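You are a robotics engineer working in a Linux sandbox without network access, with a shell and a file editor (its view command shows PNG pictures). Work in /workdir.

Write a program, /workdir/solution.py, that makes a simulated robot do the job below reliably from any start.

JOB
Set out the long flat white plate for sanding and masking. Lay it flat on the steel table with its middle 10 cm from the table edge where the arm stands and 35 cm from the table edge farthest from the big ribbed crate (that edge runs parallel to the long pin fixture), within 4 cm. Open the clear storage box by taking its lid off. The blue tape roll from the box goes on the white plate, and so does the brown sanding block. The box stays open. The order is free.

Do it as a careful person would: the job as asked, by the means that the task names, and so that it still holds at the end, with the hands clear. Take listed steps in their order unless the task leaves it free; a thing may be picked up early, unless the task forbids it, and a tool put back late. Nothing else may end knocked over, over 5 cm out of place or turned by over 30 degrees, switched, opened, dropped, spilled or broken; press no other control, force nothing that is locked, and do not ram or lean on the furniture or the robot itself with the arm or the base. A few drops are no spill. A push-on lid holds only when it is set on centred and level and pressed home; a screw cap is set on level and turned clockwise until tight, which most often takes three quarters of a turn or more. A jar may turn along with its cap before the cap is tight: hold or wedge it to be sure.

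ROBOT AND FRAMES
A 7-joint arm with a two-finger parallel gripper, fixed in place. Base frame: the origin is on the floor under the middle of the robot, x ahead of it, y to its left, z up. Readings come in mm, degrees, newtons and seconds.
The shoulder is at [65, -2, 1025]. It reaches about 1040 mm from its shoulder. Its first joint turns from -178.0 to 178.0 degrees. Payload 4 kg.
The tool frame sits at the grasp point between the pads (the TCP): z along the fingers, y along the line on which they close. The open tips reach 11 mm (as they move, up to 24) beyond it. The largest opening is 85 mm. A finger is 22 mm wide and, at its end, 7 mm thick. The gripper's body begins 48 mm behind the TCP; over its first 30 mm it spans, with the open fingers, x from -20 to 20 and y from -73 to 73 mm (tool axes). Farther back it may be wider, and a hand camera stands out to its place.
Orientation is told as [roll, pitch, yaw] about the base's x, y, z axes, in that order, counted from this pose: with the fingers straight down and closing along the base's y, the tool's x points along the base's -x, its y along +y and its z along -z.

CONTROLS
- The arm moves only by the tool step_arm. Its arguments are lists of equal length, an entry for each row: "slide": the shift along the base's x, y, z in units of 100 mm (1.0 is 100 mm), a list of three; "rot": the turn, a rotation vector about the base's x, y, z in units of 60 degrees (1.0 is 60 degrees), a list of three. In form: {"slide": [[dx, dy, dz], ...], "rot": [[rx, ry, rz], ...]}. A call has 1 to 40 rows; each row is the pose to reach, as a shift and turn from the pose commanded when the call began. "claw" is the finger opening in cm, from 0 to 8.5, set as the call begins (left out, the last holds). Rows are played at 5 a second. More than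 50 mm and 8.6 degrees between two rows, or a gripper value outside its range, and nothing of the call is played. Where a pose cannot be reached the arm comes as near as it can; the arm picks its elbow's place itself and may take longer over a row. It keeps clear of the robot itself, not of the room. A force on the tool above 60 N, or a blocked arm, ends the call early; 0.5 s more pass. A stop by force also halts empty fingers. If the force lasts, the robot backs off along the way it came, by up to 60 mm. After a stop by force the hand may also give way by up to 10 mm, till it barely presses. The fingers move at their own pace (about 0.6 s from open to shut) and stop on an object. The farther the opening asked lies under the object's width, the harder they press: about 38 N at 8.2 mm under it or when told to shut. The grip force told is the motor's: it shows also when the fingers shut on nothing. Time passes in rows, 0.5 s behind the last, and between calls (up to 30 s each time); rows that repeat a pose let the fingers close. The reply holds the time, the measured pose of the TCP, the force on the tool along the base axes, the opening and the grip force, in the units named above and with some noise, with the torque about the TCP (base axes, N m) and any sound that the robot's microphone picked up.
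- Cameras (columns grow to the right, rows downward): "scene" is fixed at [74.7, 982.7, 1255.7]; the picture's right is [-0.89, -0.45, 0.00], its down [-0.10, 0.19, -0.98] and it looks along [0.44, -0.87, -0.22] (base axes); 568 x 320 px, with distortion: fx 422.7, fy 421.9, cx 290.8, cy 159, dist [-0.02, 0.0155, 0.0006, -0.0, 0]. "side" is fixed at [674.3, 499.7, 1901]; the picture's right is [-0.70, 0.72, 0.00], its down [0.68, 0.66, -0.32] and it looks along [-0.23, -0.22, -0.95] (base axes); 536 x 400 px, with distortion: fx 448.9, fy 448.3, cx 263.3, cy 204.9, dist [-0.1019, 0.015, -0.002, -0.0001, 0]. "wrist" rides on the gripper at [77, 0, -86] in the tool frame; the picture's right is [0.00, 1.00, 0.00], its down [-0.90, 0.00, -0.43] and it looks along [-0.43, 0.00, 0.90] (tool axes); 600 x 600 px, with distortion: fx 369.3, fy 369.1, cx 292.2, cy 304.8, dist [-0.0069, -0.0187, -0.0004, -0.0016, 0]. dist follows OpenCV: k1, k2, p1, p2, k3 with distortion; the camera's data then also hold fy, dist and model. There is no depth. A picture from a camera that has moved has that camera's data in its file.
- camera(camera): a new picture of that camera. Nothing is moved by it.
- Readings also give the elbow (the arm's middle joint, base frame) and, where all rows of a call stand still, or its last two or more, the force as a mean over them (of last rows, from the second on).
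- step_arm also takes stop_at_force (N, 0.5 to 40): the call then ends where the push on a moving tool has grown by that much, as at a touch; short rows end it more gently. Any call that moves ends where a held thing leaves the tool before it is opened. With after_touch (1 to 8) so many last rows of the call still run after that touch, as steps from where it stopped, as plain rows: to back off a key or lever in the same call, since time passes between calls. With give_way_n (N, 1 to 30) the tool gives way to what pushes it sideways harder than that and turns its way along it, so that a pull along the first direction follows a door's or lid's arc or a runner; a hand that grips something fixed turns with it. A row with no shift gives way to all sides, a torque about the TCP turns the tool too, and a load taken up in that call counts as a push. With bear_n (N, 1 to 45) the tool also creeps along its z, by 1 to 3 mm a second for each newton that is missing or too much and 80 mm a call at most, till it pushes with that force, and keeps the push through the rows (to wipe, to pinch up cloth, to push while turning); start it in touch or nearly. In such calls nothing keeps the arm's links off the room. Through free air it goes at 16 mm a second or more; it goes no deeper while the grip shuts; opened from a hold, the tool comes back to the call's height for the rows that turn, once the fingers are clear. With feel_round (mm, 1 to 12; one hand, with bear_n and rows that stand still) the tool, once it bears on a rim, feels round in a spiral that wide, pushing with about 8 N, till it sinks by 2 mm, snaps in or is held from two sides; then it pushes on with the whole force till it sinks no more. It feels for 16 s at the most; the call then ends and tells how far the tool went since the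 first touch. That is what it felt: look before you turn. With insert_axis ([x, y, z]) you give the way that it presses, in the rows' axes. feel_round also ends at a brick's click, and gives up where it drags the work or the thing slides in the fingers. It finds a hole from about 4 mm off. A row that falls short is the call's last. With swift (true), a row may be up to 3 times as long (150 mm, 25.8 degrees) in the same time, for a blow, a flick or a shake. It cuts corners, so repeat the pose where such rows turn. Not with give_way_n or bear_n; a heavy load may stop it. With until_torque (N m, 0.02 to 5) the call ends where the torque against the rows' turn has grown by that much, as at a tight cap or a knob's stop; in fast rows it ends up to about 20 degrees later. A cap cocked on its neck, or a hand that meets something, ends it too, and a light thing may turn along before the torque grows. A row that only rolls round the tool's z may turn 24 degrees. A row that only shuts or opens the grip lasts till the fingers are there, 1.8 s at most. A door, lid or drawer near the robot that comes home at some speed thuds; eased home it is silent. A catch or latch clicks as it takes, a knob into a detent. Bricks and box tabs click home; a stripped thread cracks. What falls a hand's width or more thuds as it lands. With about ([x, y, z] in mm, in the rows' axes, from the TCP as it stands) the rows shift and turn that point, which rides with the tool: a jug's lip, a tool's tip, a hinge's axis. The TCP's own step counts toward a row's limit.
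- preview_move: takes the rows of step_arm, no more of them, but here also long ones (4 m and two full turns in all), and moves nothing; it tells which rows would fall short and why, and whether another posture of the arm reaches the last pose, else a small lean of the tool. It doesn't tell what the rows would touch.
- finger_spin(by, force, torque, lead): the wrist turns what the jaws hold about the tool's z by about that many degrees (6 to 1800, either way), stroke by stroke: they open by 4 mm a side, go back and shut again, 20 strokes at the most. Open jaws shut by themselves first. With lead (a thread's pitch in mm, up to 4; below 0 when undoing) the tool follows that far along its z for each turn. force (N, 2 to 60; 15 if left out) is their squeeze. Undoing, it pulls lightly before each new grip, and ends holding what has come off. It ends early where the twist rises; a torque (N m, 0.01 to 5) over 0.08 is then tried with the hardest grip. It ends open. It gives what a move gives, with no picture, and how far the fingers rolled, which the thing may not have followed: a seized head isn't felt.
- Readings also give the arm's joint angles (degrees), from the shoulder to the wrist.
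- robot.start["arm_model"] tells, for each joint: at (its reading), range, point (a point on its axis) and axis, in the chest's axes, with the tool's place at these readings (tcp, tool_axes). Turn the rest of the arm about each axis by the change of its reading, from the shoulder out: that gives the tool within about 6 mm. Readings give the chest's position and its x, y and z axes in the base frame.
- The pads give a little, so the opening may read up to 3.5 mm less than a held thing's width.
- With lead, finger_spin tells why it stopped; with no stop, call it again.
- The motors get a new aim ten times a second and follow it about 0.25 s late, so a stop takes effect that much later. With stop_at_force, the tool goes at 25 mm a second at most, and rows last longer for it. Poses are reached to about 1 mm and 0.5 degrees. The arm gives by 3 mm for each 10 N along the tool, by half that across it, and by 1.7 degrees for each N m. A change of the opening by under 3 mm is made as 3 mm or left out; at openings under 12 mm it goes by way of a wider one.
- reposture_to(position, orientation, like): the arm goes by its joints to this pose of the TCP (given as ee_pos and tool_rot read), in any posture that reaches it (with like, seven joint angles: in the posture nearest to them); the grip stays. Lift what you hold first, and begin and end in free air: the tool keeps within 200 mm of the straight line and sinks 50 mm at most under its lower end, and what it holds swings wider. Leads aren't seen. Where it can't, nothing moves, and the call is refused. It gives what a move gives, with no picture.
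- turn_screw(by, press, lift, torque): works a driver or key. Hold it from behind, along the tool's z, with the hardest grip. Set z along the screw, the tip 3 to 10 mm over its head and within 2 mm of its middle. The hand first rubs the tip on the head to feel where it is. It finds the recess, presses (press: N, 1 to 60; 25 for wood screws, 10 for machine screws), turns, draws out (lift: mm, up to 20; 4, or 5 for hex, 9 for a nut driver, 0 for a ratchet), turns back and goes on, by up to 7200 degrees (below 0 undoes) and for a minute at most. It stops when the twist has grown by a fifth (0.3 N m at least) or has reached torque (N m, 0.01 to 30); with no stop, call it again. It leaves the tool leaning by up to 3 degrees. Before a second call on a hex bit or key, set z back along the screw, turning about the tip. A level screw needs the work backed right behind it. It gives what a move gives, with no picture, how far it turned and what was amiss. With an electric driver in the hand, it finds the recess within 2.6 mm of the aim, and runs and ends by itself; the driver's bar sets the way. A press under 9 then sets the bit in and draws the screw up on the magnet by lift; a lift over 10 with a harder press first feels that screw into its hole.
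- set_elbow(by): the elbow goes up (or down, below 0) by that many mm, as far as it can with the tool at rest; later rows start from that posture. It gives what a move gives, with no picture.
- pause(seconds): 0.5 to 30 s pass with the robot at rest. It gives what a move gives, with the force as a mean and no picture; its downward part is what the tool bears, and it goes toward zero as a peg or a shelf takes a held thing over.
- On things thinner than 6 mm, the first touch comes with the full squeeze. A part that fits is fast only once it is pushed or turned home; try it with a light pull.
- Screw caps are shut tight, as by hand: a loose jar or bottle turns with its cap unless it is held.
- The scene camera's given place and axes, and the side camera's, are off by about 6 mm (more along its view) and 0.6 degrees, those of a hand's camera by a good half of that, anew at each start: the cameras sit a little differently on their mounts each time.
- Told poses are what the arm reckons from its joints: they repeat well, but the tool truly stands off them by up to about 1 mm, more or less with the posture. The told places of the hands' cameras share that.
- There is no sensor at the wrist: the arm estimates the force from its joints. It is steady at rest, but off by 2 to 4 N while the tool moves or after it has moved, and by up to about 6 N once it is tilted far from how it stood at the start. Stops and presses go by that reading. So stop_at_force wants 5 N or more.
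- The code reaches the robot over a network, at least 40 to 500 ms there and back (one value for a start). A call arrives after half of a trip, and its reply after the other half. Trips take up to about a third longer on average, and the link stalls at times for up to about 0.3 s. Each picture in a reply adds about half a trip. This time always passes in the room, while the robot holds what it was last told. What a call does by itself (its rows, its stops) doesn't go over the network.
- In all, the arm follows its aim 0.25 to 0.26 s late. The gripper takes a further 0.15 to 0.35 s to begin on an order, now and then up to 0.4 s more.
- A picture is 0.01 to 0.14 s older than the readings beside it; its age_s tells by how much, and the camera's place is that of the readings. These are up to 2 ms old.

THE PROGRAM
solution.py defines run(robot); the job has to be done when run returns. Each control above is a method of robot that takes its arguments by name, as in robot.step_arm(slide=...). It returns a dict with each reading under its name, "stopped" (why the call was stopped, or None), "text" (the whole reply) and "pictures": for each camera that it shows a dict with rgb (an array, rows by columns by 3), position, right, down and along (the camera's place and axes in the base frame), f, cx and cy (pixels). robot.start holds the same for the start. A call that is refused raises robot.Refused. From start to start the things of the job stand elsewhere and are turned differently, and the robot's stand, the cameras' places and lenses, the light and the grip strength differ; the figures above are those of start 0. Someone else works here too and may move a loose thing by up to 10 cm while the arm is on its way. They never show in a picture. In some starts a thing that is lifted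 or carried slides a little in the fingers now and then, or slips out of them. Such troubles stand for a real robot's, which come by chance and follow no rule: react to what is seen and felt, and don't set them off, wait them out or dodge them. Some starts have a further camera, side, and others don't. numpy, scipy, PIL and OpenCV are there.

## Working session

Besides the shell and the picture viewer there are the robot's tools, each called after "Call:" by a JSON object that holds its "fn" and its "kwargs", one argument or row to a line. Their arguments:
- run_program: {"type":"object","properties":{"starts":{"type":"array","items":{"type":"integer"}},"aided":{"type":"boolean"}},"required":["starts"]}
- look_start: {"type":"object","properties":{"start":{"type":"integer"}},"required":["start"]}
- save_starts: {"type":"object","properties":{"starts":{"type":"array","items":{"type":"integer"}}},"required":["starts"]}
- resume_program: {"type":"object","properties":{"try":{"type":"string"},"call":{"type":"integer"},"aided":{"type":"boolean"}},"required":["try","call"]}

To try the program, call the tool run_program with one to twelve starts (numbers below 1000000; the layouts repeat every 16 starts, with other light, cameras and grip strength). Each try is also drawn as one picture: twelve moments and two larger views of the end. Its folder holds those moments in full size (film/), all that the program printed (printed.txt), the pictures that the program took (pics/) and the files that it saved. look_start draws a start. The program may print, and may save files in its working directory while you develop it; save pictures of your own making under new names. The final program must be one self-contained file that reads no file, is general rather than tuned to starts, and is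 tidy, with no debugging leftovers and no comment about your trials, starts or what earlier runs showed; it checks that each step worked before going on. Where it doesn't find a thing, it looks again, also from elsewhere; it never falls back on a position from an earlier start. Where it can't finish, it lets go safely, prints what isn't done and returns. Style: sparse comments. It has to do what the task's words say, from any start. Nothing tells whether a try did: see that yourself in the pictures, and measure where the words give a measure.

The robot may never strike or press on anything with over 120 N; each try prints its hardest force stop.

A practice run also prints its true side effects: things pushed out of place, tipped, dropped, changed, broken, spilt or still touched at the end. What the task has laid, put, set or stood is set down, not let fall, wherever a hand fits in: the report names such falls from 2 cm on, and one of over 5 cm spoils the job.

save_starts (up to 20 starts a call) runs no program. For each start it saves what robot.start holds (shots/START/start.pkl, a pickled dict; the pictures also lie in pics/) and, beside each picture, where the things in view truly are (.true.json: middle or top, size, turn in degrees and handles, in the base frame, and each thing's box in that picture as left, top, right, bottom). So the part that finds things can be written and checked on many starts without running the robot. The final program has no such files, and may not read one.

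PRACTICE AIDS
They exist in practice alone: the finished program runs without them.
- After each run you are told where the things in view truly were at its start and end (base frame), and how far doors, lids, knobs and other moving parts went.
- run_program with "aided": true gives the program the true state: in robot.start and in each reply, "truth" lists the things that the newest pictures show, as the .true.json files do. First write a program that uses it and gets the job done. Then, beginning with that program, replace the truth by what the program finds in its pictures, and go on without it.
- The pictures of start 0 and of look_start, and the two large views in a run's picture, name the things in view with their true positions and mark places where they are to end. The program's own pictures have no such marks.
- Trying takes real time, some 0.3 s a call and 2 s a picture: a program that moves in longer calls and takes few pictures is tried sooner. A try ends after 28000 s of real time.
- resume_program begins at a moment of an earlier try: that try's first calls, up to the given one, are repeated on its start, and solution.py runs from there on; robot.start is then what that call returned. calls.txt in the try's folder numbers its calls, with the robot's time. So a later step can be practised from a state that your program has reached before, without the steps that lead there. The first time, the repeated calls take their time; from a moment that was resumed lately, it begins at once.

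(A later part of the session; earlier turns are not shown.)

```bash
cd /workdir && cat src/c_eye.py && cat src/dev.py && cat mk.sh mkd.sh sm.sh sd.sh tz.sh tq.sh
```

```text
CAMERA_AXES = np.array([[0, 1, 0], [-0.9028, 0, -0.43], [-0.43, 0, 0.9028]])  # right, down, along
# Edges of the open right pad in the tool frame: start, end, and the way from dark to light.
PAD_EDGES = (((11, 44.3, -25), (11, 44.3, 3), (0, 1, 0)),
             ((11, 49.5, -25), (11, 49.5, -4), (0, -1, 0)),
             ((11, 45.0, -26.5), (11, 48.8, -26.5), (0, 0, 1)),
             ((-11, 42.5, -24), (-11, 42.5, 3), (-1, 0, 0)),
             ((-6, 42.5, 11), (6, 42.5, 11), (0, 0, 1)))
CELL = 4.0
AREA = np.array([[120.0, -360.0], [1120.0, 1200.0]])


def sample(image, pixels):
    return map_coordinates(image, [pixels[..., 1], pixels[..., 0]], order=1, mode='constant')


def blurred(image, sigma):
    return cv2.GaussianBlur(image, (0, 0), sigma)


def edge_field(image):
    """Edge strength from 0 to 1, as a complex number whose phase is twice the gradient's direction."""
    across, down = (cv2.Sobel(image, cv2.CV_32F, *order, scale=1 / 8) for order in ((1, 0), (0, 1)))
    power = (across ** 2 + down ** 2).mean(axis=2) + 9
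    return np.dstack([(across ** 2 - down ** 2).mean(axis=2) / power, 2 * (across * down).mean(axis=2) / power])


def as_complex(field):
    return np.ascontiguousarray(field, np.float32).view(np.complex64)[..., 0]


class View:
    """An undistorted picture of the hand camera, with the camera's place corrected by how it sits on its mount."""

    def __init__(self, picture, opening):
        self.lens = np.array([[picture['f'], 0, picture['cx']], [0, picture.get('fy', picture['f']), picture['cy']],
                              [0, 0, 1]])
        rgb = np.asarray(picture['rgb'], np.float32)
        self.shape = rgb.shape[:2]
        maps = cv2.initUndistortRectifyMap(self.lens, np.array(picture.get('dist', [0.0] * 5), float), None, self.lens,
                                           self.shape[::-1], cv2.CV_32FC1)
        self.rgb = blurred(cv2.remap(rgb, *maps, cv2.INTER_LINEAR, borderMode=cv2.BORDER_REPLICATE), 0.7)
        told = np.array([picture[name] for name in ('right', 'down', 'along')], float)
        self.tool = told.T @ CAMERA_AXES
        self.tcp = np.array(picture['position']) - self.tool @ CAMERA_PLACE
        logs = np.log(blurred(self.rgb, 1.5) + 12)
        self.colours = np.dstack([-np.diff(logs), logs.mean(axis=2)])  # red to green, green to blue, brightness
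        self.opening = opening
        self.fields = {}

    def mount(self, error):
        self.origin = self.tcp + self.tool @ (CAMERA_PLACE + error[:3])
        self.axes = CAMERA_AXES @ Rotation.from_rotvec(error[3:], degrees=True).as_matrix().T @ self.tool.T

    def project(self, points):
        image = (np.asarray(points) - self.origin) @ (self.lens @ self.axes).T
        return image[..., :2] / np.maximum(image[..., 2:], 1)

    def project_tool(self, points):
        return self.project(self.tcp + np.asarray(points) @ self.tool.T)

    def mask_hand(self):
        self.free = np.zeros(self.shape, np.float32)
        self.free[3:-3, 3:-3] = 1
        half, tip = self.opening / 2, tip_length(self.opening)
        parts = [[(x, side * y, z) for x in (-width, width) for y, z in corners] for side in (-1, 1)
                 for width, corners in ((12, [(half - 1, tip + 1), (half + 11, tip + 1), (half + 17, tip - 10),
                                              (half + 17, tip - 40), (half - 1, tip - 40)]),
                                        (15, [(half + 8, tip - 38), (half + 30, tip - 38), (80, -45), (80, -70),
                                              (half - 5, -70)]))]
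        for part in parts + [list(product((-22, 22), (-40, 40), (-54, -70)))]:
            self.mask(self.project_tool(part))

    def hide(self, thing):
        """Leave out of account what a thing covers."""
        corners = np.array(list(product((-0.5, 0.5), (-0.5, 0.5), [0]))) * np.add(thing.size, 8)
        self.mask(self.project(thing.centre + corners @ thing.frame.T))

    def mask(self, pixels):
        cv2.fillConvexPoly(self.free, cv2.convexHull(pixels.clip(-2e3, 2e3).astype(np.int32)), 0)
        self.fields = {}

    def field(self, sigma):
        if sigma not in self.fields:
            field = edge_field(self.rgb) * self.free[..., None]
            self.fields[sigma] = as_complex(blurred(field, sigma) * np.hypot(1, sigma / 1.5))
        return self.fields[sigma]

    def support(self, points, tangents, sigma):
        """How well the picture's edges follow a model at each point, and whether the point is in view."""
        pixels = self.project(points)
        way = (self.project(points + tangents) - pixels) @ [1, 1j]
        return -(sample(self.field(sigma), pixels) * np.conj(way) / (way + 1e-9)).real, sample(self.free, pixels)

    def tinted(self, tint):
        if tint not in self.fields:
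            ratio = (self.colours[..., :2] - self.neutral) @ [1, 1j] / complex(*tint)
            bright = self.colours[..., 2] > np.median(self.colours[:350, :, 2]) - 0.7
            self.fields[tint] = ((ratio.real > 0.7) & (np.abs(np.angle(ratio)) < 0.3) & bright) * self.free
        return self.fields[tint]

    def ground(self, pixel, z):
        ray = np.linalg.solve(self.lens @ self.axes, np.r_[pixel, 1])
        return (self.origin + ray * (z - self.origin[2]) / ray[2])[:2]

    def flatten(self, image, z, corner, cell, shape):
        """The picture laid onto a level plane: columns follow x and rows follow y."""
        plane = np.array([[cell, 0, corner[0]], [0, cell, corner[1]], [0, 0, z]]) - np.outer(self.origin, [0, 0, 1])
        return cv2.warpPerspective(image, self.lens @ self.axes @ plane, tuple(map(int, shape)),
                                   flags=cv2.INTER_LINEAR | cv2.WARP_INVERSE_MAP)


def mount_error(views):
    """How the camera sits on its mount (shift and turn), from where the open pads appear."""
    shares = np.linspace(0, 1, 8)[:, None]
    points, tangents, lighter = (np.vstack([part, part * [1, -1, 1]]) for part in np.concatenate(
        [np.broadcast_arrays(start + shares * (np.subtract(end, start)), np.subtract(end, start) / 20, way)
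         for start, end, way in PAD_EDGES], axis=1))
    grey = np.log(np.median([view.rgb.mean(axis=2) for view in views], axis=0) + 15)
    view = views[0]

    def cost(error, image, reach):
        view.mount(error * [1, 1, 1, 0.2, 0.2, 0.2])
        pixels = view.project_tool(points)
        normal = (view.project_tool(points + tangents) - pixels) @ [[0, 1], [-1, 0]]
        normal *= np.sign(((view.project_tool(points + lighter) - pixels) * normal).sum(axis=1, keepdims=True))
        normal *= reach / np.linalg.norm(normal, axis=1, keepdims=True)
        step = sample(image, pixels + normal) - sample(image, pixels - normal)
        return -np.tanh(2 * step).mean() + 2e-4 * error[:3] @ error[:3] + 2e-3 * error[3:] @ error[3:]

    soft = blurred(grey, 2.0)
    error = min((np.r_[shift, 0, 0, 0] for shift in product(np.arange(-7.5, 8, 1.5), repeat=3)),
                key=lambda guess: cost(guess, soft, 3))
    for image, reach in ((soft, 3), (grey, 1)):
        error = minimize(cost, error, (image, reach), method='BFGS', options=dict(eps=0.05, maxiter=30)).x
    return error * [1, 1, 1, 0.2, 0.2, 0.2]


class Eye:
    def __init__(self, arm):
        self.arm = arm
        self.error = self.neutral = None

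    def look(self, *poses):
        """A view from each pose, or from where the hand is. The first views serve to calibrate the camera."""
        views = []
            if pose is not None:
                self.arm.travel(pose)
            views.append(View(self.arm.picture(), self.arm.opening))
        if self.error is None:
            self.error = mount_error(views)
            self.neutral = np.median([view.colours[:300, :, :2] for view in views], axis=(0, 1, 2))
        for view in views:
            view.mount(self.error)
            view.mask_hand()
            view.neutral = self.neutral
        return views


def ring(radius, count, centre=(0, 0, 0)):
    """Points of a circle, each followed by its tangent."""
    spokes = np.c_[direction(np.arange(count) * 360 / count).T, np.zeros(count)]
    return np.c_[centre + radius * spokes, np.cross(UP, spokes)]


def rectangle(size, spacing, corner=4.0, z=0.0):
    rows = []
    for axis, side in product((0, 1), (-1, 1)):
        for place in np.linspace(-1, 1, int(size[axis] / spacing)) * (size[axis] / 2 - corner):
            row = np.zeros(6)
            row[[axis, 1 - axis, 2, 3 + axis]] = place, side * size[1 - axis] / 2, z, 1
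            rows.append(row)
    return np.array(rows)


def grid(length, width, spacing):
    steps = (np.linspace(-size / 2, size / 2, int(size / spacing) + 1) for size in (length, width))
    return np.array(list(product(*steps, [0])))


PLATE_HOLES = [ring(radius, 8, (side * x, side * y, 0)) for side in (-1, 1)
               for x, y, radius in ((185, 0, 5), (62, 0, 5), (25, 0, 3.4), (0, 25, 3.4))]
EDGES = {
    PLATE: np.vstack([rectangle((459, 74.6), 10), *PLATE_HOLES]),
    LID: np.vstack([rectangle((368, 219), 14, 25), rectangle((351, 202), 14, 20)]),
    BOX: np.vstack([rectangle((357, 211), 14, 22), rectangle((349, 203), 14, 20, -19)]),
    DISH: np.vstack([ring(74.5, 48, (0, 0, -3)), ring(63.5, 24, (0, 0, -30))]),
    TAPE: np.vstack([ring(38, 40), ring(24.3, 28)]),
    BLOCK: rectangle((110, 61.5), 4, 3, -2.5),
    TABLE: np.array([(0, -y, 0, 0, 1, 0) for y in range(8, 800, 12)] +
                    [(x, 0, 0, 1, 0, 0) for x in range(8, 450, 8)], float),
}
FACES = {TAPE: ring(31.5, 24)[:, :3], BLOCK: grid(96, 48, 16), LID: grid(330, 180, 8)}
TINTS = {TAPE: (-0.38, -0.41), BLOCK: (0.25, 0.36)}
# The merit from which a find counts, and that from which no better one is looked for.
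MERITS = {PLATE: (0.52, 0.66), LID: (0.6, 0.82), BOX: (0.5, 0.7), DISH: (0.45, 0.6), TAPE: (0.5, 0.85),
          BLOCK: (0.55, 0.85), TABLE: (0.55, 0.75)}


def support(thing, views, sigma):
    """The sum of the edge support over a thing's edge points in all views, and how many of them are in view."""
    frame, model = thing.frame, EDGES[thing.size]
    points, tangents = thing.centre + model[:, :3] @ frame.T, model[:, 3:] @ frame.T
    return np.sum([view.support(points, tangents, sigma) for view in views], axis=(0, 2))


def face_values(thing, view, image):
    """An image's values at the points of a thing's top that are in view."""
    pixels = view.project(thing.centre + FACES[thing.size] @ thing.frame.T)
    return sample(image, pixels)[sample(view.free, pixels) > 0.99]


def merit(thing, views):
    """How well the pictures show a thing at its place, from 0 to about 1."""
    total, count = support(thing, views, 1.0)
    value = total / max(count, 0.35 * len(EDGES[thing.size]))
    if thing.size in TINTS:
        tinted = np.concatenate([face_values(thing, view, view.tinted(TINTS[thing.size])) for view in views])
        return value * tinted.sum() / max(len(tinted), 0.4 * len(FACES[thing.size]))
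    if thing.size == LID:  # nothing looks dark through it
        shades = [face_values(thing, view, view.colours[..., 2]) for view in views]
        dark = sum(np.sum(shade < np.median(shade) - 0.3) for shade in shades if len(shade))
        return value * max(0.3, 1 - 5 * dark / max(1, sum(map(len, shades))))
    return value


def fit(thing, views, free, sigmas=(5.0, 2.5, 1.0)):
    """Move a thing onto the edges. The free values are x, y, angle, height, slope and bank, in that order."""
    lever = np.degrees(2 / np.array(thing.size[:2]))

    def moved(change):
        x, y, turn, rise, slope, bank = np.r_[change, np.zeros(6 - free)]
        return replace(thing, xy=thing.xy + (x, y), angle=thing.angle + turn * lever[0], top=thing.top + 2 * rise,
                       slope=thing.slope + 2 * slope * lever[0], bank=thing.bank + 2 * bank * lever[1])

    def cost(change, sigma):
        return -support(moved(change), views, sigma)[0] / len(EDGES[thing.size]) + 1e-5 * change @ change

    change = np.zeros(free)
    for sigma in sigmas:
        simplex = change + np.vstack([np.zeros(free), np.eye(free) * sigma])
        change = minimize(cost, change, (sigma,), method='Nelder-Mead',
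                          options=dict(initial_simplex=simplex, xatol=0.1 * sigma, fatol=1.0)).x
    return moved(change)


def refined(start, views):
    """The best fit from a start: level, unless a tilt matches the pictures clearly better."""
    if start.size in (TABLE, BOX, DISH):
        return fit(start, views, 3)
    flat = fit(start.level, views, 4)
    tipped = fit(fit(start, views, 6) if start.tilt else flat, views, 6, (2.5, 1.0))
    return tipped if merit(tipped, views) > merit(flat, views) + 0.05 else flat


class Search:
    """Tries a thing at every place of an area, on the pictures' edges as laid onto level planes."""

    def __init__(self, views, area, size):
        self.views, self.corner, self.model = views, area[0], EDGES[size]
        self.margin = int(np.linalg.norm(self.model[:, :3], axis=1).max() / CELL) + 2
        self.cells = ((area[1] - area[0]) / CELL).astype(int)
        self.layers = {}

    def layer(self, z):
        if z not in self.layers:
            shape = self.cells + 2 * self.margin
            where = z, self.corner - CELL * (self.margin + 0.25), CELL / 2, 2 * shape
            total, count = 0, 0
            for view in self.views:
                free = cv2.erode(view.flatten(view.free, *where), np.ones((3, 3)))
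                total = total + edge_field(view.flatten(view.rgb, *where)) * free[..., None]
                count = count + free
            mean = cv2.resize(total / np.maximum(count, 1)[..., None], tuple(shape), interpolation=cv2.INTER_AREA)
            self.layers[z] = cv2.split(blurred(mean, 0.8).astype(np.float32))
        return self.layers[z]

    def place(self, thing):
        """The best place for a thing at its given height and attitude, with its score."""
        frame = thing.frame
        points, ways = self.model[:, :3] @ frame.T, (self.model[:, 3:] @ frame.T)[:, :2] @ [1, 1j]
        heights = LID_TOP + 12 * np.round((thing.top + points[:, 2] - LID_TOP) / 12)
        cells = np.round(points[:, :2] / CELL).astype(int) + self.margin
        total = np.zeros(self.cells[::-1], np.float32)
        for (x, y), z, weights in zip(cells, heights, direction(2 * np.angle(ways, deg=True)).T):
            for plane, weight in zip(self.layer(z), weights):
                cv2.scaleAdd(plane[y:y + self.cells[1], x:x + self.cells[0]], -weight, total, total)
        row, column = np.unravel_index(total.argmax(), total.shape)
        return total[row, column], replace(thing, xy=self.corner + CELL * np.array([column, row]))

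    def best(self, guesses, count):
        return distinct([thing for _, thing in sorted(map(self.place, guesses), key=lambda hit: -hit[0])], count)


def distinct(things, count):
    kept = []
    for thing in things:
        if len(kept) < count and all(np.linalg.norm(thing.centre - other.centre) > 11 or
                                     abs(wrap(thing.angle - other.angle, 180)) > 7 or
                                     abs(thing.tilt - other.tilt) > 12 for other in kept):
            kept.append(thing)
    return kept


def patches(view, tint):
    """The middles of the largest patches of a tint."""
    mask = cv2.morphologyEx(view.tinted(tint).astype(np.uint8), cv2.MORPH_OPEN, np.ones((3, 3)))
    _, _, stats, middles = cv2.connectedComponentsWithStats(cv2.morphologyEx(mask, cv2.MORPH_CLOSE, np.ones((7, 7))))
    areas = stats[1:, cv2.CC_STAT_AREA]
    return [middles[index + 1] for index in np.argsort(-areas)[:3] if areas[index] > 250]


def tinted_starts(size, views):
    """Rounds of starts for the tape or the block, on the patches of its tint: first level, then tilted."""
    for tilts in ([(0, 0)], [(20, 0), (-20, 0), (0, 25), (0, -25), (45, 0), (-45, 0), (70, 0), (-70, 0)]):
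        angles = range(0, 180, 10) if size == BLOCK or len(tilts) > 1 else [0]
        starts = []
        for view in views:
            for pixel in patches(view, TINTS[size]):
                middles = [Thing(view.ground(pixel, z), z, angle, size, *tilt) for angle in angles
                           for z in TABLE_Z + np.arange(12, 150, 12) for tilt in tilts]
                guesses = [middle.moved(middle.frame[:, 2] * size[2] / 2) for middle in middles]
                starts += distinct(sorted(guesses, key=lambda guess: -support(guess, views, 4.0)[0]), 3)
        yield distinct(sorted(starts, key=lambda start: -merit(fit(start, views, 4, (4.0,)), views)), 5)


def outline_starts(size, views, near):
    """Rounds of starts for the large things, from a search for their edges: first level, then leaning."""
    search = Search(views, np.array([near.xy - 300, near.xy + 300]) if near else AREA, size)
    origin = np.zeros(2)
    tops = [TABLE_Z + size[2]] + {PLATE: [LID_TOP + PLATE[2]], LID: [LID_TOP]}.get(size, [])
    angles = {TABLE: np.arange(-12, 12.1, 1.5), DISH: [0]}.get(size, range(0, 180, 3))
    yield search.best([Thing(origin, top, angle, size) for top in tops for angle in angles], 4)
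    if size == PLATE:
        leaning = [Thing(origin, rest, angle, size, slope) for rest in (TABLE_Z, TABLE_Z + 40)
                   for angle in range(0, 360, 4) for slope in (6, 14, 22, 31)]
    elif size == LID and near:
        leaning = [Thing(origin, TABLE_Z, near.angle + turn, size, slope, bank) for turn in range(-36, 37, 4)
                   for slope in range(-33, 34, 11) for bank in range(-36, 37, 18)]
    else:
        return
    yield search.best([replace(thing, top=thing.peak + size[2]) for thing in leaning], 6)


def find(size, views, near=None, searches=2):
    """Where the pictures show a thing, or None. It is tried near a given place before any search."""
    enough, certain = MERITS[size]
    rounds = tinted_starts(size, views) if size in TINTS else outline_starts(size, views, near)
    best, highest = None, enough
    for starts in chain([[near]] if near else [], islice(rounds, searches)):
        for thing in (refined(start, views) for start in starts):
            value = merit(thing, views)
            if value > highest and thing.bottom > TABLE_Z - 15:
                best, highest = thing, value
        if highest > certain:
            break
    return best


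import json as _json, sys as _sys, traceback as _tb, time as _time
_LOG = []
_SEEN = {}
_DROP = None
_TN = {PLATE: 'flat white plate', LID: 'storage box lid', BOX: 'clear storage box', TAPE: 'tape roll', BLOCK: 'sanding block', DISH: 'steel parts dish'}
def _job():
    f = _sys._getframe(2)
    while f:
        if isinstance(f.f_locals.get('self'), Job): return f.f_locals['self'], '%s:%d' % (f.f_code.co_name, f.f_lineno)
        f = f.f_back
    return None, ''
class _Spy:
    def __init__(s, robot):
        s.r = robot; s.start = robot.start; s.Refused = robot.Refused; s.n = 0; s.f = open('trace.txt', 'w'); s.true = {}; s.note(robot.start); s.last = robot.start
        s.rng = np.random.default_rng(int(np.asarray(robot.start['pictures']['wrist']['rgb']).sum()) if robot.start.get('pictures') else 0)
        s.drops = {size: [size, s.rng.uniform(lo, hi)] for size, lo, hi in _DROP or []}
        if _DROP: print('drops', {NAMES[k]: round(v[1]) for k, v in s.drops.items()}, file=s.f)
    def note(s, r):
        for t in r.get('truth', []):
            s.true[t['name']] = t
            if 'yaw' in t and 'centre' in t and t['name'] not in ('sealed pack of bushes', 'hard rubber pad'):
                key = (tuple(t['centre']), t['yaw'], t['tilt'])
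                old = _SEEN.get(t['name'])
                if old is None or np.abs(np.subtract(old[0], key[0])).max() > 1.5 or abs(wrap(old[1] - key[1])) > 1.5 or abs(old[2] - key[2]) > 1.5:
                    _SEEN[t['name']] = key; print('      TRUE', t['name'], *key, file=s.f)
    def __getattr__(s, name):
        def call(**kw):
            job, w = _job()
            try:
                cut = None; s.drop = job and job.held and s.drops.get(job.held.size)
                if s.drop and name == 'step_arm' and job.held and job.held.size == s.drop[0] and 'claw' not in kw and s.last['grip_width'] < 80 and not (s.drop[0] == LID and len(kw['slide']) == 30 and s.last['grip_width'] > 22):
                    way = np.cumsum(np.linalg.norm(np.diff(np.vstack([[0, 0, 0], kw['slide']]), axis=0), axis=1)) * 100
                    if way[-1] > s.drop[1]: cut = int(np.searchsorted(way, s.drop[1])) + 1
                    s.drop[1] -= way[-1]
                if cut:
                    del s.drops[s.drop[0]]
                    s.r.step_arm(**dict(kw, slide=kw['slide'][:cut], rot=kw['rot'][:cut]))
                    still = dict(slide=[[0, 0, 0]] * 4, rot=[[0, 0, 0]] * 4)
                    s.r.step_arm(claw=min(8.5, s.last['grip_width'] / 10 + 2.5), **still)
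                    r = dict(s.r.step_arm(claw=0, **still), stopped='EMULATED the held thing left the tool'); s.n += 2
                else: r = getattr(s.r, name)(**kw)
            except s.Refused as e:
                print('REFUSED', w, name, str(e)[:200], file=s.f); s.f.flush(); raise
            s.n += 1
            if name == 'camera':
                _LOG.append(dict(n=s.n, where=w, truth=r.get('truth'), ee_pos=s.last['ee_pos'], tool_rot=s.last['tool_rot'], w=s.last['grip_width']))
                _json.dump(_LOG, open('log.json', 'w')); print(s.n, w, 'camera', len(_LOG) - 1, file=s.f)
            elif 'ee_pos' in r:
                s.last = r
                extra = [(k, v) for k, v in r.items() if k not in ('stopped', 'text', 'time', 'ee_pos', 'tool_rot', 'force', 'mean force', 'ft_torque', 'grip_width', 'grasp_force', 'joint angles', 'elbow', 'chest position', 'chest axes', 'truth', 'pictures', 'stopped in row', "joints allow a turn about the tool's z of", 'arm_model')]
                print(s.n, w, name[:5], len(kw.get('slide', [])), 't', r['time'], r['ee_pos'], [round(v) for v in r['tool_rot']], 'F', r['force'], 'w', r['grip_width'], 'q', [round(v) for v in r['joint angles']], ('TOUCH' if 'as much as' in (r['stopped'] or '') else (r['stopped'] or '')[:90]), str([e for e in extra if 'stopped' not in e[0]] or '')[:200], file=s.f)
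            s.note(r)
            s.f.flush()
            return r
        return call
_find = find
def find(size, views, near=None, searches=2):
    t0 = _time.time(); f = _find(size, views, near, searches); t = _SPY.true.get(_TN.get(size))
    text = 'None'
    if f:
        text = '%.0f,%.0f,%.0f a%.0f s%.0f b%.0f q%.2f' % (*f.centre, f.angle, f.slope, f.bank, merit(f, views))
        if t:
            e = f.centre - f.frame[:, 2] * size[2] / 2 - t['centre']
            text += ' err %.0f,%.0f,%.0f tilt %.0f' % (*e, f.tilt - t['tilt']) + (' BAD' if np.abs(e).max() > 10 else '')
    print('      FIND', NAMES[size], len(views), text, '%.1fs' % (_time.time() - t0), file=_SPY.f); _SPY.f.flush()
    return f
_run = run
def run(robot):
    global _SPY
    _SPY = _Spy(robot)
    try: _run(_SPY)
    except Exception:
        print('CRASH', _tb.format_exc().strip().split('\n')[-1], [(f.name, f.lineno) for f in _tb.extract_tb(_sys.exc_info()[2])][2:])
        _SPY.camera(camera='wrist')
_survey = Job.survey
def _dev_survey(self):
    r = _survey(self)
    t = _SPY.true.get('clear storage box')
    if t and np.linalg.norm(self.things[BOX].xy - t['centre'][:2]) > 20:
        self.note(Thing(np.array(t['centre'][:2], float), 1026.0, t['yaw'] + 90, BOX)); self.lid_grip = LidGrip(36, 1)
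        print('dev: box from truth')
    return r
Job.survey = _dev_survey
#!/bin/bash
# usage: mk.sh aided | dev | final
cd /workdir/src
case $1 in
aided) cat a_head.py b_arm.py aided.py d_job.py dev.py > ../solution.py;;
dev) cat a_head.py b_arm.py c_eye.py d_job.py dev.py > ../solution.py;;
final) cat a_head.py b_arm.py c_eye.py d_job.py > ../solution.py;;
esac
python3 -m py_compile ../solution.py
#!/bin/bash
# mkd.sh "[(LID,10,600)]"
cd /workdir; ./mk.sh dev; sed -i "s/^_DROP = None/_DROP = $1/" solution.py; python3 -m py_compile solution.py
#!/bin/bash
# sm.sh runprefix : troubles and bad finds of each start
for d in /workdir/runs/$1_*; do echo "== $(basename $d)"; grep -E 'BAD|None|REFUSED|heard|left the|out of reach|stopped in|blocked' $d/trace.txt | grep -v -E "'pop'|sanding block 4 None" | sed -E 's/ q \[[^]]*\]//; s/step_ //; s/, /,/g; s/; the commanded pose.*measured one//; s/^ +//' | cut -c1-${2:-170}; done
#!/bin/bash
# sd.sh prefix : what followed each drop
for d in /workdir/runs/$1_*; do echo "== $(basename $d) $(head -8 $d/trace.txt | grep drops | tr -d "'")"; grep -E 'BAD|None|REFUSED|left the|out of reach|stopped in|blocked|push_lid:[0-9]+ step_ [0-9]+ .*TOUCH' $d/trace.txt | grep -v -E "sanding block 4 None" | sed -E 's/ q \[[^]]*\]//; s/step_ //; s/, /,/g; s/; the commanded pose.*measured one//; s/^ +//; s/ t [0-9.]+//; s/EMULATED the held thing left the tool/EMU/; s/ F \[[^]]*\] w [0-9.]+ EMU/ EMU/' | cut -c1-${2:-130}; done
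#!/bin/bash
./tq.sh $1 ${2:-0} ${3:-999} 190 | sed -E 's/ q \[[^]]*\]//' | grep -v -E "${4:-TRUE (flat|tape|sanding|steel|label)}" | cut -c1-130
#!/bin/bash
awk -v a=$2 -v b=$3 '/^[0-9]/{n=$1} n>=a&&n<=b' /workdir/runs/$1/trace.txt | grep -v -E ' pause | camera ' | sed -E 's/step_ //; s/, /,/g; s/; the commanded pose.*measured one//; s/^ +/ /; s/ t [0-9.]+//' | cut -c1-${4:-220}
```

```bash
cd /workdir && cp -r src src_old3 && ./mk.sh final && awk 'length>120{print FILENAME": "FNR": "length}' solution.py; python3 -m pyflakes solution.py 2>&1 | head; wc solution.py
```

```text
solution.py: 906: 124
python3.13: No module named pyflakes
 1184  6728 55616 solution.py
```

Call:
{"fn": "run_program", "kwargs": {
  "starts": [48,65,82,99,116,133],
  "aided": false
}}

```text
start 48: the program ran to its end; ended at 241 s after 125 calls; force stops 0; side effects: none; picture: runs/025_start48/film.png
truly, at the start (base frame, mm): flat white plate middle [620.0, 206.0, 1038.0], turned 180.0 degrees; bare table strip top [370.0, 245.0, 900.0], turned 180.0 degrees; clear storage box middle [642.0, 211.0, 963.0], turned -174.0 degrees; tape roll middle [651.0, 319.0, 990.0], turned 180.0 degrees; sanding block middle [360.0, 226.0, 933.0], turned 180.0 degrees; steel parts dish middle [360.0, 226.0, 921.0], turned 180.0 degrees
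truly, at the end (base frame, mm): flat white plate middle [342.0, 501.0, 903.0], turned -115.0 degrees; bare table strip top [370.0, 245.0, 900.0], turned 180.0 degrees; clear storage box middle [642.0, 211.0, 963.0], turned -174.0 degrees; tape roll middle [366.0, 554.0, 918.0], turned -176.0 degrees; sanding block middle [310.0, 433.0, 921.0], turned -114.0 degrees; steel parts dish middle [360.0, 226.0, 921.0], turned 180.0 degrees; sealed pack of bushes middle [631.0, 318.0, 941.0], turned -174.0 degrees; sealed pack of bushes middle [642.0, 211.0, 947.0], turned -174.0 degrees
Done.

start 65: the program ran to its end; ended at 287 s after 125 calls; force stops 0; side effects: none; picture: runs/025_start65/film.png
truly, at the start (base frame, mm): flat white plate middle [620.0, 232.0, 1038.0], turned 180.0 degrees; bare table strip top [370.0, 295.0, 900.0], turned 180.0 degrees; clear storage box middle [642.0, 237.0, 963.0], turned -174.0 degrees; tape roll middle [651.0, 345.0, 990.0], turned 180.0 degrees; sanding block middle [360.0, 252.0, 933.0], turned 180.0 degrees; steel parts dish middle [360.0, 252.0, 921.0], turned 180.0 degrees; storage box lid middle [642.0, 237.0, 1026.0], turned -174.0 degrees; sealed pack of bushes middle [642.0, 237.0, 947.0], turned -174.0 degrees; label roll middle [676.0, 156.0, 960.0], turned -174.0 degrees; sealed pack of bushes middle [631.0, 344.0, 941.0], turned -174.0 degrees
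truly, at the end (base frame, mm): flat white plate middle [344.0, 552.0, 903.0], turned -60.0 degrees; bare table strip top [370.0, 295.0, 900.0], turned 180.0 degrees; clear storage box middle [643.0, 237.0, 963.0], turned -174.0 degrees; tape roll middle [316.0, 602.0, 918.0], turned -170.0 degrees; sanding block middle [383.0, 489.0, 921.0], turned -60.0 degrees; steel parts dish middle [360.0, 252.0, 921.0], turned 180.0 degrees; sealed pack of bushes middle [631.0, 344.0, 941.0], turned -174.0 degrees; sealed pack of bushes middle [643.0, 237.0, 947.0], turned -174.0 degrees; storage box lid middle [621.0, 678.0, 908.0], turned -160.0 degrees
Done.

start 82: the program ran to its end; ended at 295 s after 147 calls; force stops 0; side effects: white plate was dropped, not set down; flat white plate was let fall 8 cm into its place; picture: runs/025_start82/film.png
truly, at the start (base frame, mm): flat white plate middle [620.0, 282.0, 1038.0], turned 180.0 degrees; bare table strip top [370.0, 295.0, 900.0], turned 180.0 degrees; clear storage box middle [642.0, 287.0, 963.0], turned -174.0 degrees; tape roll middle [651.0, 395.0, 990.0], turned 180.0 degrees; sanding block middle [360.0, 302.0, 933.0], turned 180.0 degrees; steel parts dish middle [360.0, 302.0, 921.0], turned 180.0 degrees
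truly, at the end (base frame, mm): flat white plate middle [339.0, 555.0, 903.0], turned -55.0 degrees; bare table strip top [370.0, 295.0, 900.0], turned 180.0 degrees; clear storage box middle [643.0, 287.0, 963.0], turned -174.0 degrees; tape roll middle [307.0, 601.0, 918.0], turned -174.0 degrees; sanding block middle [382.0, 493.0, 921.0], turned -55.0 degrees; steel parts dish middle [360.0, 302.0, 921.0], turned -180.0 degrees; sealed pack of bushes middle [631.0, 394.0, 941.0], turned -174.0 degrees; sealed pack of bushes middle [643.0, 287.0, 947.0], turned -174.0 degrees; storage box lid middle [537.0, 703.0, 908.0], turned -160.0 degrees; label roll middle [676.0, 206.0, 961.0], turned -174.0 degrees
Interrupted: stopped in row 8: the held thing left the tool; the commanded pose is now the measured one
Done.

start 99: the program ran to its end; ended at 261 s after 125 calls; force stops 0; side effects: none; picture: runs/025_start99/film.png
truly, at the start (base frame, mm): flat white plate middle [664.0, 180.0, 1038.0], turned 180.0 degrees; bare table strip top [370.0, 345.0, 900.0], turned 180.0 degrees; clear storage box middle [686.0, 185.0, 963.0], turned -174.0 degrees; tape roll middle [695.0, 293.0, 990.0], turned 180.0 degrees; sanding block middle [404.0, 200.0, 933.0], turned 180.0 degrees; steel parts dish middle [404.0, 200.0, 921.0], turned 180.0 degrees
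truly, at the end (base frame, mm): flat white plate middle [344.0, 606.0, 903.0], turned -90.0 degrees; bare table strip top [370.0, 345.0, 900.0], turned 180.0 degrees; clear storage box middle [687.0, 185.0, 963.0], turned -174.0 degrees; tape roll middle [346.0, 664.0, 918.0], turned -170.0 degrees; sanding block middle [346.0, 532.0, 921.0], turned -90.0 degrees; steel parts dish middle [404.0, 200.0, 921.0], turned 180.0 degrees; storage box lid middle [629.0, 616.0, 908.0], turned -171.0 degrees; sealed pack of bushes middle [675.0, 292.0, 941.0], turned -174.0 degrees
Done.

start 116: the program ran to its end; ended at 272 s after 125 calls; force stops 0; side effects: none; picture: runs/025_start116/film.png
truly, at the start (base frame, mm): flat white plate middle [620.0, 55.0, 1038.0], turned 180.0 degrees; bare table strip top [370.0, 295.0, 900.0], turned 180.0 degrees; clear storage box middle [642.0, 60.0, 963.0], turned -174.0 degrees; tape roll middle [651.0, 168.0, 990.0], turned 180.0 degrees; sanding block middle [360.0, 75.0, 933.0], turned 180.0 degrees; steel parts dish middle [360.0, 75.0, 921.0], turned 180.0 degrees; storage box lid middle [642.0, 60.0, 1026.0], turned -174.0 degrees; label roll middle [676.0, -21.0, 960.0], turned -174.0 degrees; sealed pack of bushes middle [642.0, 60.0, 947.0], turned -174.0 degrees
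truly, at the end (base frame, mm): flat white plate middle [344.0, 548.0, 903.0], turned -90.0 degrees; bare table strip top [370.0, 295.0, 900.0], turned 180.0 degrees; clear storage box middle [643.0, 60.0, 963.0], turned -174.0 degrees; tape roll middle [346.0, 606.0, 918.0], turned -172.0 degrees; sanding block middle [345.0, 472.0, 921.0], turned -90.0 degrees; storage box lid middle [660.0, 504.0, 908.0], turned -180.0 degrees; steel parts dish middle [360.0, 75.0, 921.0], turned 180.0 degrees; sealed pack of bushes middle [631.0, 167.0, 941.0], turned -174.0 degrees
Done.

start 133: the program ran to its end; ended at 265 s after 125 calls; force stops 0; side effects: none; picture: runs/025_start133/film.png
truly, at the start (base frame, mm): flat white plate middle [638.0, 130.0, 1038.0], turned 180.0 degrees; bare table strip top [420.0, 295.0, 900.0], turned 180.0 degrees; clear storage box middle [660.0, 135.0, 963.0], turned -174.0 degrees; tape roll middle [669.0, 243.0, 990.0], turned 180.0 degrees; sanding block middle [378.0, 150.0, 933.0], turned 180.0 degrees; steel parts dish middle [378.0, 150.0, 921.0], turned 180.0 degrees; storage box lid middle [660.0, 135.0, 1026.0], turned -174.0 degrees; label roll middle [694.0, 54.0, 960.0], turned -174.0 degrees; sealed pack of bushes middle [660.0, 135.0, 947.0], turned -174.0 degrees
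truly, at the end (base frame, mm): flat white plate middle [391.0, 548.0, 903.0], turned -90.0 degrees; bare table strip top [420.0, 295.0, 900.0], turned 180.0 degrees; clear storage box middle [661.0, 135.0, 963.0], turned -174.0 degrees; tape roll middle [391.0, 605.0, 918.0], turned -175.0 degrees; sanding block middle [391.0, 474.0, 921.0], turned -90.0 degrees; steel parts dish middle [378.0, 150.0, 921.0], turned -180.0 degrees; sealed pack of bushes middle [649.0, 242.0, 941.0], turned -174.0 degrees; storage box lid middle [676.0, 578.0, 908.0], turned -171.0 degrees
Done.
```

```bash
cd /workdir && ls runs/025_start82 runs/025_start82/film | head -50; sed -n 1,70p runs/025_start82/calls.txt | cut -c1-200
```

```text
runs/025_start82:
calls.txt
film
film.png
pics
printed.txt
solution.py

runs/025_start82/film:
00_0s.png
01_21s.png
02_54s.png
03_72s.png
04_94s.png
05_115s.png
06_130s.png
07_161s.png
08_192s.png
09_228s.png
10_258s.png
11_295s.png
1 1.0 s step_arm
2 2.2 s step_arm
3 8.1 s reposture_to
4 9.9 s step_arm
5 11.0 s pause
6 11.1 s camera
7 14.1 s step_arm
8 15.2 s pause
9 15.3 s camera
10 17.6 s step_arm
11 18.7 s pause
12 18.8 s camera
13 21.5 s step_arm
14 22.6 s pause
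15 22.7 s camera
16 48.6 s step_arm
17 49.7 s pause
18 49.8 s camera
19 53.7 s step_arm
20 54.5 s step_arm
21 55.6 s pause
22 55.7 s camera
23 57.8 s step_arm
24 60.2 s step_arm
25 61.0 s step_arm
26 62.1 s pause
27 62.1 s camera
28 64.1 s step_arm
29 65.1 s step_arm
30 65.9 s step_arm
31 71.6 s step_arm
32 73.9 s step_arm
33 75.1 s step_arm
34 77.1 s step_arm
35 79.2 s step_arm
36 81.4 s step_arm
37 85.3 s reposture_to
38 86.6 s step_arm
39 87.7 s pause
40 87.8 s camera
41 94.5 s step_arm
42 100.8 s step_arm
43 101.9 s pause
44 102.0 s camera
45 104.2 s step_arm
46 106.4 s step_arm
47 107.2 s step_arm
48 108.3 s pause
49 108.3 s camera
50 110.6 s step_arm
51 111.8 s step_arm
52 115.0 s step_arm
53 115.8 s step_arm
54 118.9 s step_arm
55 121.2 s step_arm
56 122.8 s step_arm
57 124.5 s step_arm
58 126.3 s step_arm
59 130.3 s step_arm
60 131.4 s pause
61 131.5 s camera
62 135.2 s step_arm
63 136.3 s pause
64 136.4 s camera
65 141.0 s reposture_to
66 142.1 s pause
67 142.2 s camera
68 144.4 s step_arm
69 146.6 s step_arm
70 149.8 s step_arm
```

View /workdir/runs/025_start82/film.png

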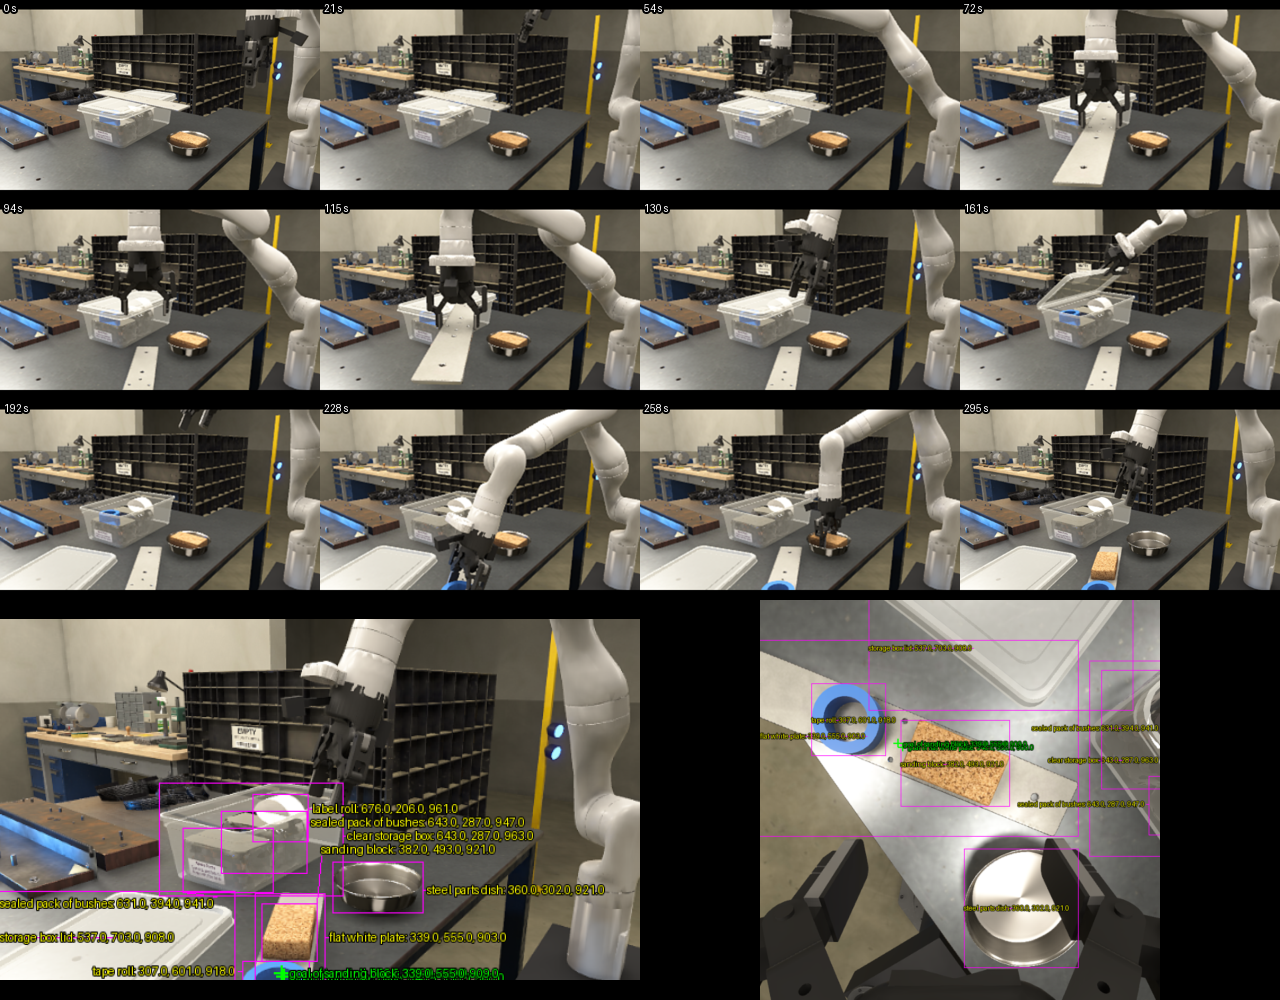

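```bash
cd /workdir && ./mk.sh dev
```

```text
(no output)
```

Call:
{"fn": "run_program", "kwargs": {
  "starts": [82],
  "aided": true
}}

```text
start 82: the program ran to its end; ended at 271 s after 146 calls; force stops 0; side effects: none; picture: runs/026_start82/film.png
truly, at the start (base frame, mm): flat white plate middle [620.0, 282.0, 1038.0], turned 180.0 degrees; bare table strip top [370.0, 295.0, 900.0], turned 180.0 degrees; clear storage box middle [642.0, 287.0, 963.0], turned -174.0 degrees; tape roll middle [651.0, 395.0, 990.0], turned 180.0 degrees; sanding block middle [360.0, 302.0, 933.0], turned 180.0 degrees; steel parts dish middle [360.0, 302.0, 921.0], turned 180.0 degrees
truly, at the end (base frame, mm): flat white plate middle [340.0, 553.0, 903.0], turned -55.0 degrees; bare table strip top [370.0, 295.0, 900.0], turned 180.0 degrees; clear storage box middle [643.0, 287.0, 963.0], turned -174.0 degrees; tape roll middle [307.0, 599.0, 918.0], turned -169.0 degrees; sanding block middle [383.0, 490.0, 921.0], turned -55.0 degrees; steel parts dish middle [360.0, 302.0, 921.0], turned -180.0 degrees; sealed pack of bushes middle [631.0, 393.0, 941.0], turned -174.0 degrees; sealed pack of bushes middle [643.0, 287.0, 947.0], turned -174.0 degrees; storage box lid middle [538.0, 701.0, 908.0], turned -160.0 degrees; label roll middle [677.0, 206.0, 961.0], turned -174.0 degrees
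Interrupted: stopped in row 10: the held thing left the tool; the commanded pose is now the measured one
Done.
```

```bash
cd /workdir && ./tz.sh 026_start82 19 60 "TRUE (tape|sanding|steel|label|storage|clear)"; sed -n 28,36p runs/026_start82/calls.txt
```

```text
19 close_in:938 9 [611.2,281.6,1099.9] [0,8,-180] F [-1.4,0.0,1.1] w 85.3  
20 close_in:938 1 [612.8,281.8,1094.4] [0,8,180] F [-0.5,0.5,1.0] w 85.3  
 FIND plate 1 620,282,1040 a0 s0 b0 q0.85 err 0,-0,-1 tilt 0 0.2s
23 transfer:957 3 [615.2,282.0,1065.9] [0,8,-180] F [0.7,0.3,1.1] w 85.3  
24 transfer:958 7 [619.6,282.3,1046.9] [0,8,-180] F [-0.6,-0.5,2.2] w 85.3 TOUCH 
25 transfer:964 1 [618.6,281.8,1050.2] [0,8,-180] F [-0.8,0.5,0.2] w 85.3  
 FIND plate 1 621,282,1041 a0 s0 b0 q0.78 err 1,-0,-0 tilt 0 0.3s
28 transfer:970 3 [618.4,282.6,1050.6] [0,8,-180] F [-1.9,2.7,3.5] w 75.9  
29 transfer:973 2 [617.1,281.8,1065.1] [0,8,-180] F [-0.4,0.8,-6.1] w 75.9  
 TRUE flat white plate (618.0,282.0,1052.0) -180.0 0
30 transfer:975 1 [617.1,282.1,1072.2] [0,8,-180] F [0.0,0.8,-7.1] w 75.9  
 TRUE flat white plate (618.0,282.0,1060.0) -180.0 0
31 transfer:976 25 [514.7,381.2,1072.3] [0,8,-134] F [0.7,0.6,0.3] w 30.0 stopped in row 10: the held thing left the tool; the com
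 TRUE flat white plate (551.0,348.0,1038.0) -149.0 0
32 release:1135 3 [514.7,381.2,1072.4] [0,8,-134] F [0.2,-0.4,-0.1] w 0.0  
33 <lambda>:1145 7 [510.4,377.2,1116.8] [0,8,-134] F [-0.1,2.1,-1.2] w 0.0  
34 stand_off:1124 3 [487.1,357.1,1209.5] [0,8,-134] F [0.3,2.6,0.1] w 0.0  
35 stand_off:1125 3 [486.5,357.9,1210.1] [0,8,-134] F [0.7,2.1,0.7] w 85.3  
36 stand_off:1126 repos 0 [427.4,308.7,1299.7] [0,24,-140] F [-0.6,1.4,-1.9] w 85.3  
37 seek:787 2 [474.3,347.0,1265.7] [0,18,-140] F [-1.7,1.6,1.9] w 85.3  
 FIND plate 1 551,347,1039 a31 s0 b0 q0.86 err 0,-1,-2 tilt 0 1.4s
40 close_in:938 7 [549.6,346.7,1099.7] [0,2,-149] F [-0.8,1.8,1.0] w 85.3  
41 close_in:938 1 [548.7,345.9,1095.4] [0,2,-150] F [-0.5,1.6,1.1] w 85.3  
 FIND plate 1 551,348,1041 a31 s0 b0 q0.85 err 0,0,-0 tilt 0 0.3s
44 transfer:957 3 [550.5,348.0,1065.3] [0,2,-149] F [-1.1,2.7,1.9] w 85.3  
45 transfer:958 7 [551.0,348.4,1045.9] [0,2,-149] F [0.0,1.4,2.0] w 85.3 TOUCH 
46 transfer:964 1 [550.9,348.0,1048.8] [0,2,-149] F [-0.4,1.6,-0.3] w 85.3  
 FIND plate 1 551,348,1041 a31 s0 b0 q0.74 err -0,0,-0 tilt 0 0.3s
49 transfer:970 3 [551.1,347.9,1049.6] [0,2,-149] F [-0.4,1.8,2.5] w 75.9  
50 transfer:973 2 [550.7,347.6,1063.3] [0,2,-149] F [-0.8,1.1,-6.1] w 75.9  
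 TRUE flat white plate (550.0,348.0,1052.0) -149.0 0
51 transfer:975 1 [550.9,347.7,1071.6] [0,2,-149] F [-1.2,0.6,-6.3] w 75.9  
 TRUE flat white plate (550.0,347.0,1060.0) -149.0 0
52 transfer:976 20 [339.5,553.8,1071.2] [0,2,-55] F [0.2,2.2,-3.9] w 75.9  
 TRUE flat white plate (340.0,553.0,1057.0) -55.0 0
53 transfer:977 11 [338.5,553.9,936.6] [0,2,-55] F [-1.2,1.6,-3.4] w 75.9  
 TRUE flat white plate (339.0,553.0,923.0) -55.0 0
54 transfer:978 10 [339.4,553.3,917.1] [0,2,-55] F [-0.2,1.2,-2.6] w 75.9 TOUCH 
 TRUE flat white plate (340.0,553.0,903.0) -55.0 0
55 transfer:980 3 [339.4,553.4,917.1] [0,2,-55] F [-0.4,1.1,1.4] w 85.3  
56 transfer:984 6 [339.3,553.8,961.8] [0,2,-55] F [0.0,1.6,-0.9] w 85.3  
57 seek:787 6 [334.3,544.6,1100.1] [0,2,-55] F [-0.5,1.9,1.2] w 85.3  
58 seek:787 17 [315.8,507.1,1131.5] [0,18,-117] F [-1.7,1.7,1.7] w 85.3  
 FIND plate 1 340,552,904 a125 s0 b0 q0.89 err -0,-1,-2 tilt 0 0.2s
28 57.8 s step_arm
29 58.9 s step_arm
30 59.8 s step_arm
31 62.3 s step_arm
32 63.5 s step_arm
33 65.5 s step_arm
34 66.7 s step_arm
35 68.7 s step_arm
36 70.5 s reposture_to
```

```bash
cd /workdir && cat mkx.sh && cat > exp.py <<'EOF'
def run(robot):
    r = robot.start
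    def show(r):
        t = [t for t in r.get('truth', []) if t['name'] == 'flat white plate']
        print(r.get('time'), r.get('ee_pos'), r.get('tool_rot'), r.get('force'), r.get('grip_width'), r.get('stopped'), [(x['centre'], x['yaw'], x['tilt']) for x in t])
    show(r)
    show(robot.camera(camera='wrist'))
    for k in range(5):
        r = robot.step_arm(slide=[[0, 0, -0.13], [0, 0, -0.26]], rot=[[0, 0, 0]] * 2)
        show(r)
        if r['stopped']: break
EOF
cp exp.py solution.py
```

```text
#!/bin/bash
# mkx.sh experiment.py : job code + spy + experiment
cd /workdir/src; cat a_head.py b_arm.py c_eye.py d_job.py ../$1 dev.py > ../solution.py; python3 -m py_compile ../solution.py
```

Call:
{"fn": "resume_program", "kwargs": {
  "try": "025_start82",
  "call": 31,
  "aided": true
}}

```text
start 82: the program ran to its end; ended at 74 s after 4 calls; force stops 0; side effects: white plate was dropped, not set down; flat white plate was let fall 8 cm into its place; picture: runs/027_start82/film.png
truly, at the start (base frame, mm): flat white plate middle [620.0, 282.0, 1038.0], turned 180.0 degrees; bare table strip top [370.0, 295.0, 900.0], turned 180.0 degrees; clear storage box middle [642.0, 287.0, 963.0], turned -174.0 degrees; tape roll middle [651.0, 395.0, 990.0], turned 180.0 degrees; sanding block middle [360.0, 302.0, 933.0], turned 180.0 degrees; steel parts dish middle [360.0, 302.0, 921.0], turned 180.0 degrees
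truly, at the end (base frame, mm): flat white plate middle [347.0, 561.0, 903.0], turned -56.0 degrees; bare table strip top [370.0, 295.0, 900.0], turned 180.0 degrees; clear storage box middle [642.0, 287.0, 963.0], turned -174.0 degrees; tape roll middle [651.0, 395.0, 990.0], turned 180.0 degrees; sanding block middle [360.0, 302.0, 933.0], turned 180.0 degrees; steel parts dish middle [360.0, 302.0, 921.0], turned 180.0 degrees; sealed pack of bushes middle [631.0, 394.0, 941.0], turned -174.0 degrees; storage box lid middle [642.0, 287.0, 1026.0], turned -174.0 degrees; sealed pack of bushes middle [642.0, 287.0, 947.0], turned -174.0 degrees
71.6 [339.5, 553.7, 1073.3] [-0.2, 8.1, -55.2] [-0.5, 0.4, -4.4] 75.9 None [([339.0, 554.0, 1057.0], -55.0, 0)]
None None None None None None [([339.0, 554.0, 1058.0], -55.0, 0)]
72.8 [339.3, 552.8, 1047.5] [-0.1, 8.1, -55.2] [0.1, 1.1, -3.7] 75.9 None [([339.0, 553.0, 1031.0], -55.0, 0)]
73.8 [339.3, 553.6, 1020.5] [-0.2, 8.1, -55.2] [-2.3, 1.2, -1.9] 75.9 None [([339.0, 554.0, 1004.0], -55.0, 1)]
74.4 [339.2, 553.6, 1018.0] [-0.2, 7.9, -55.2] [-0.8, 1.0, 3.3] 32.1 stopped in row 1: the held thing left the tool; the commanded pose is now the measured one [([347.0, 561.0, 903.0], -56.0, 0)]
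```

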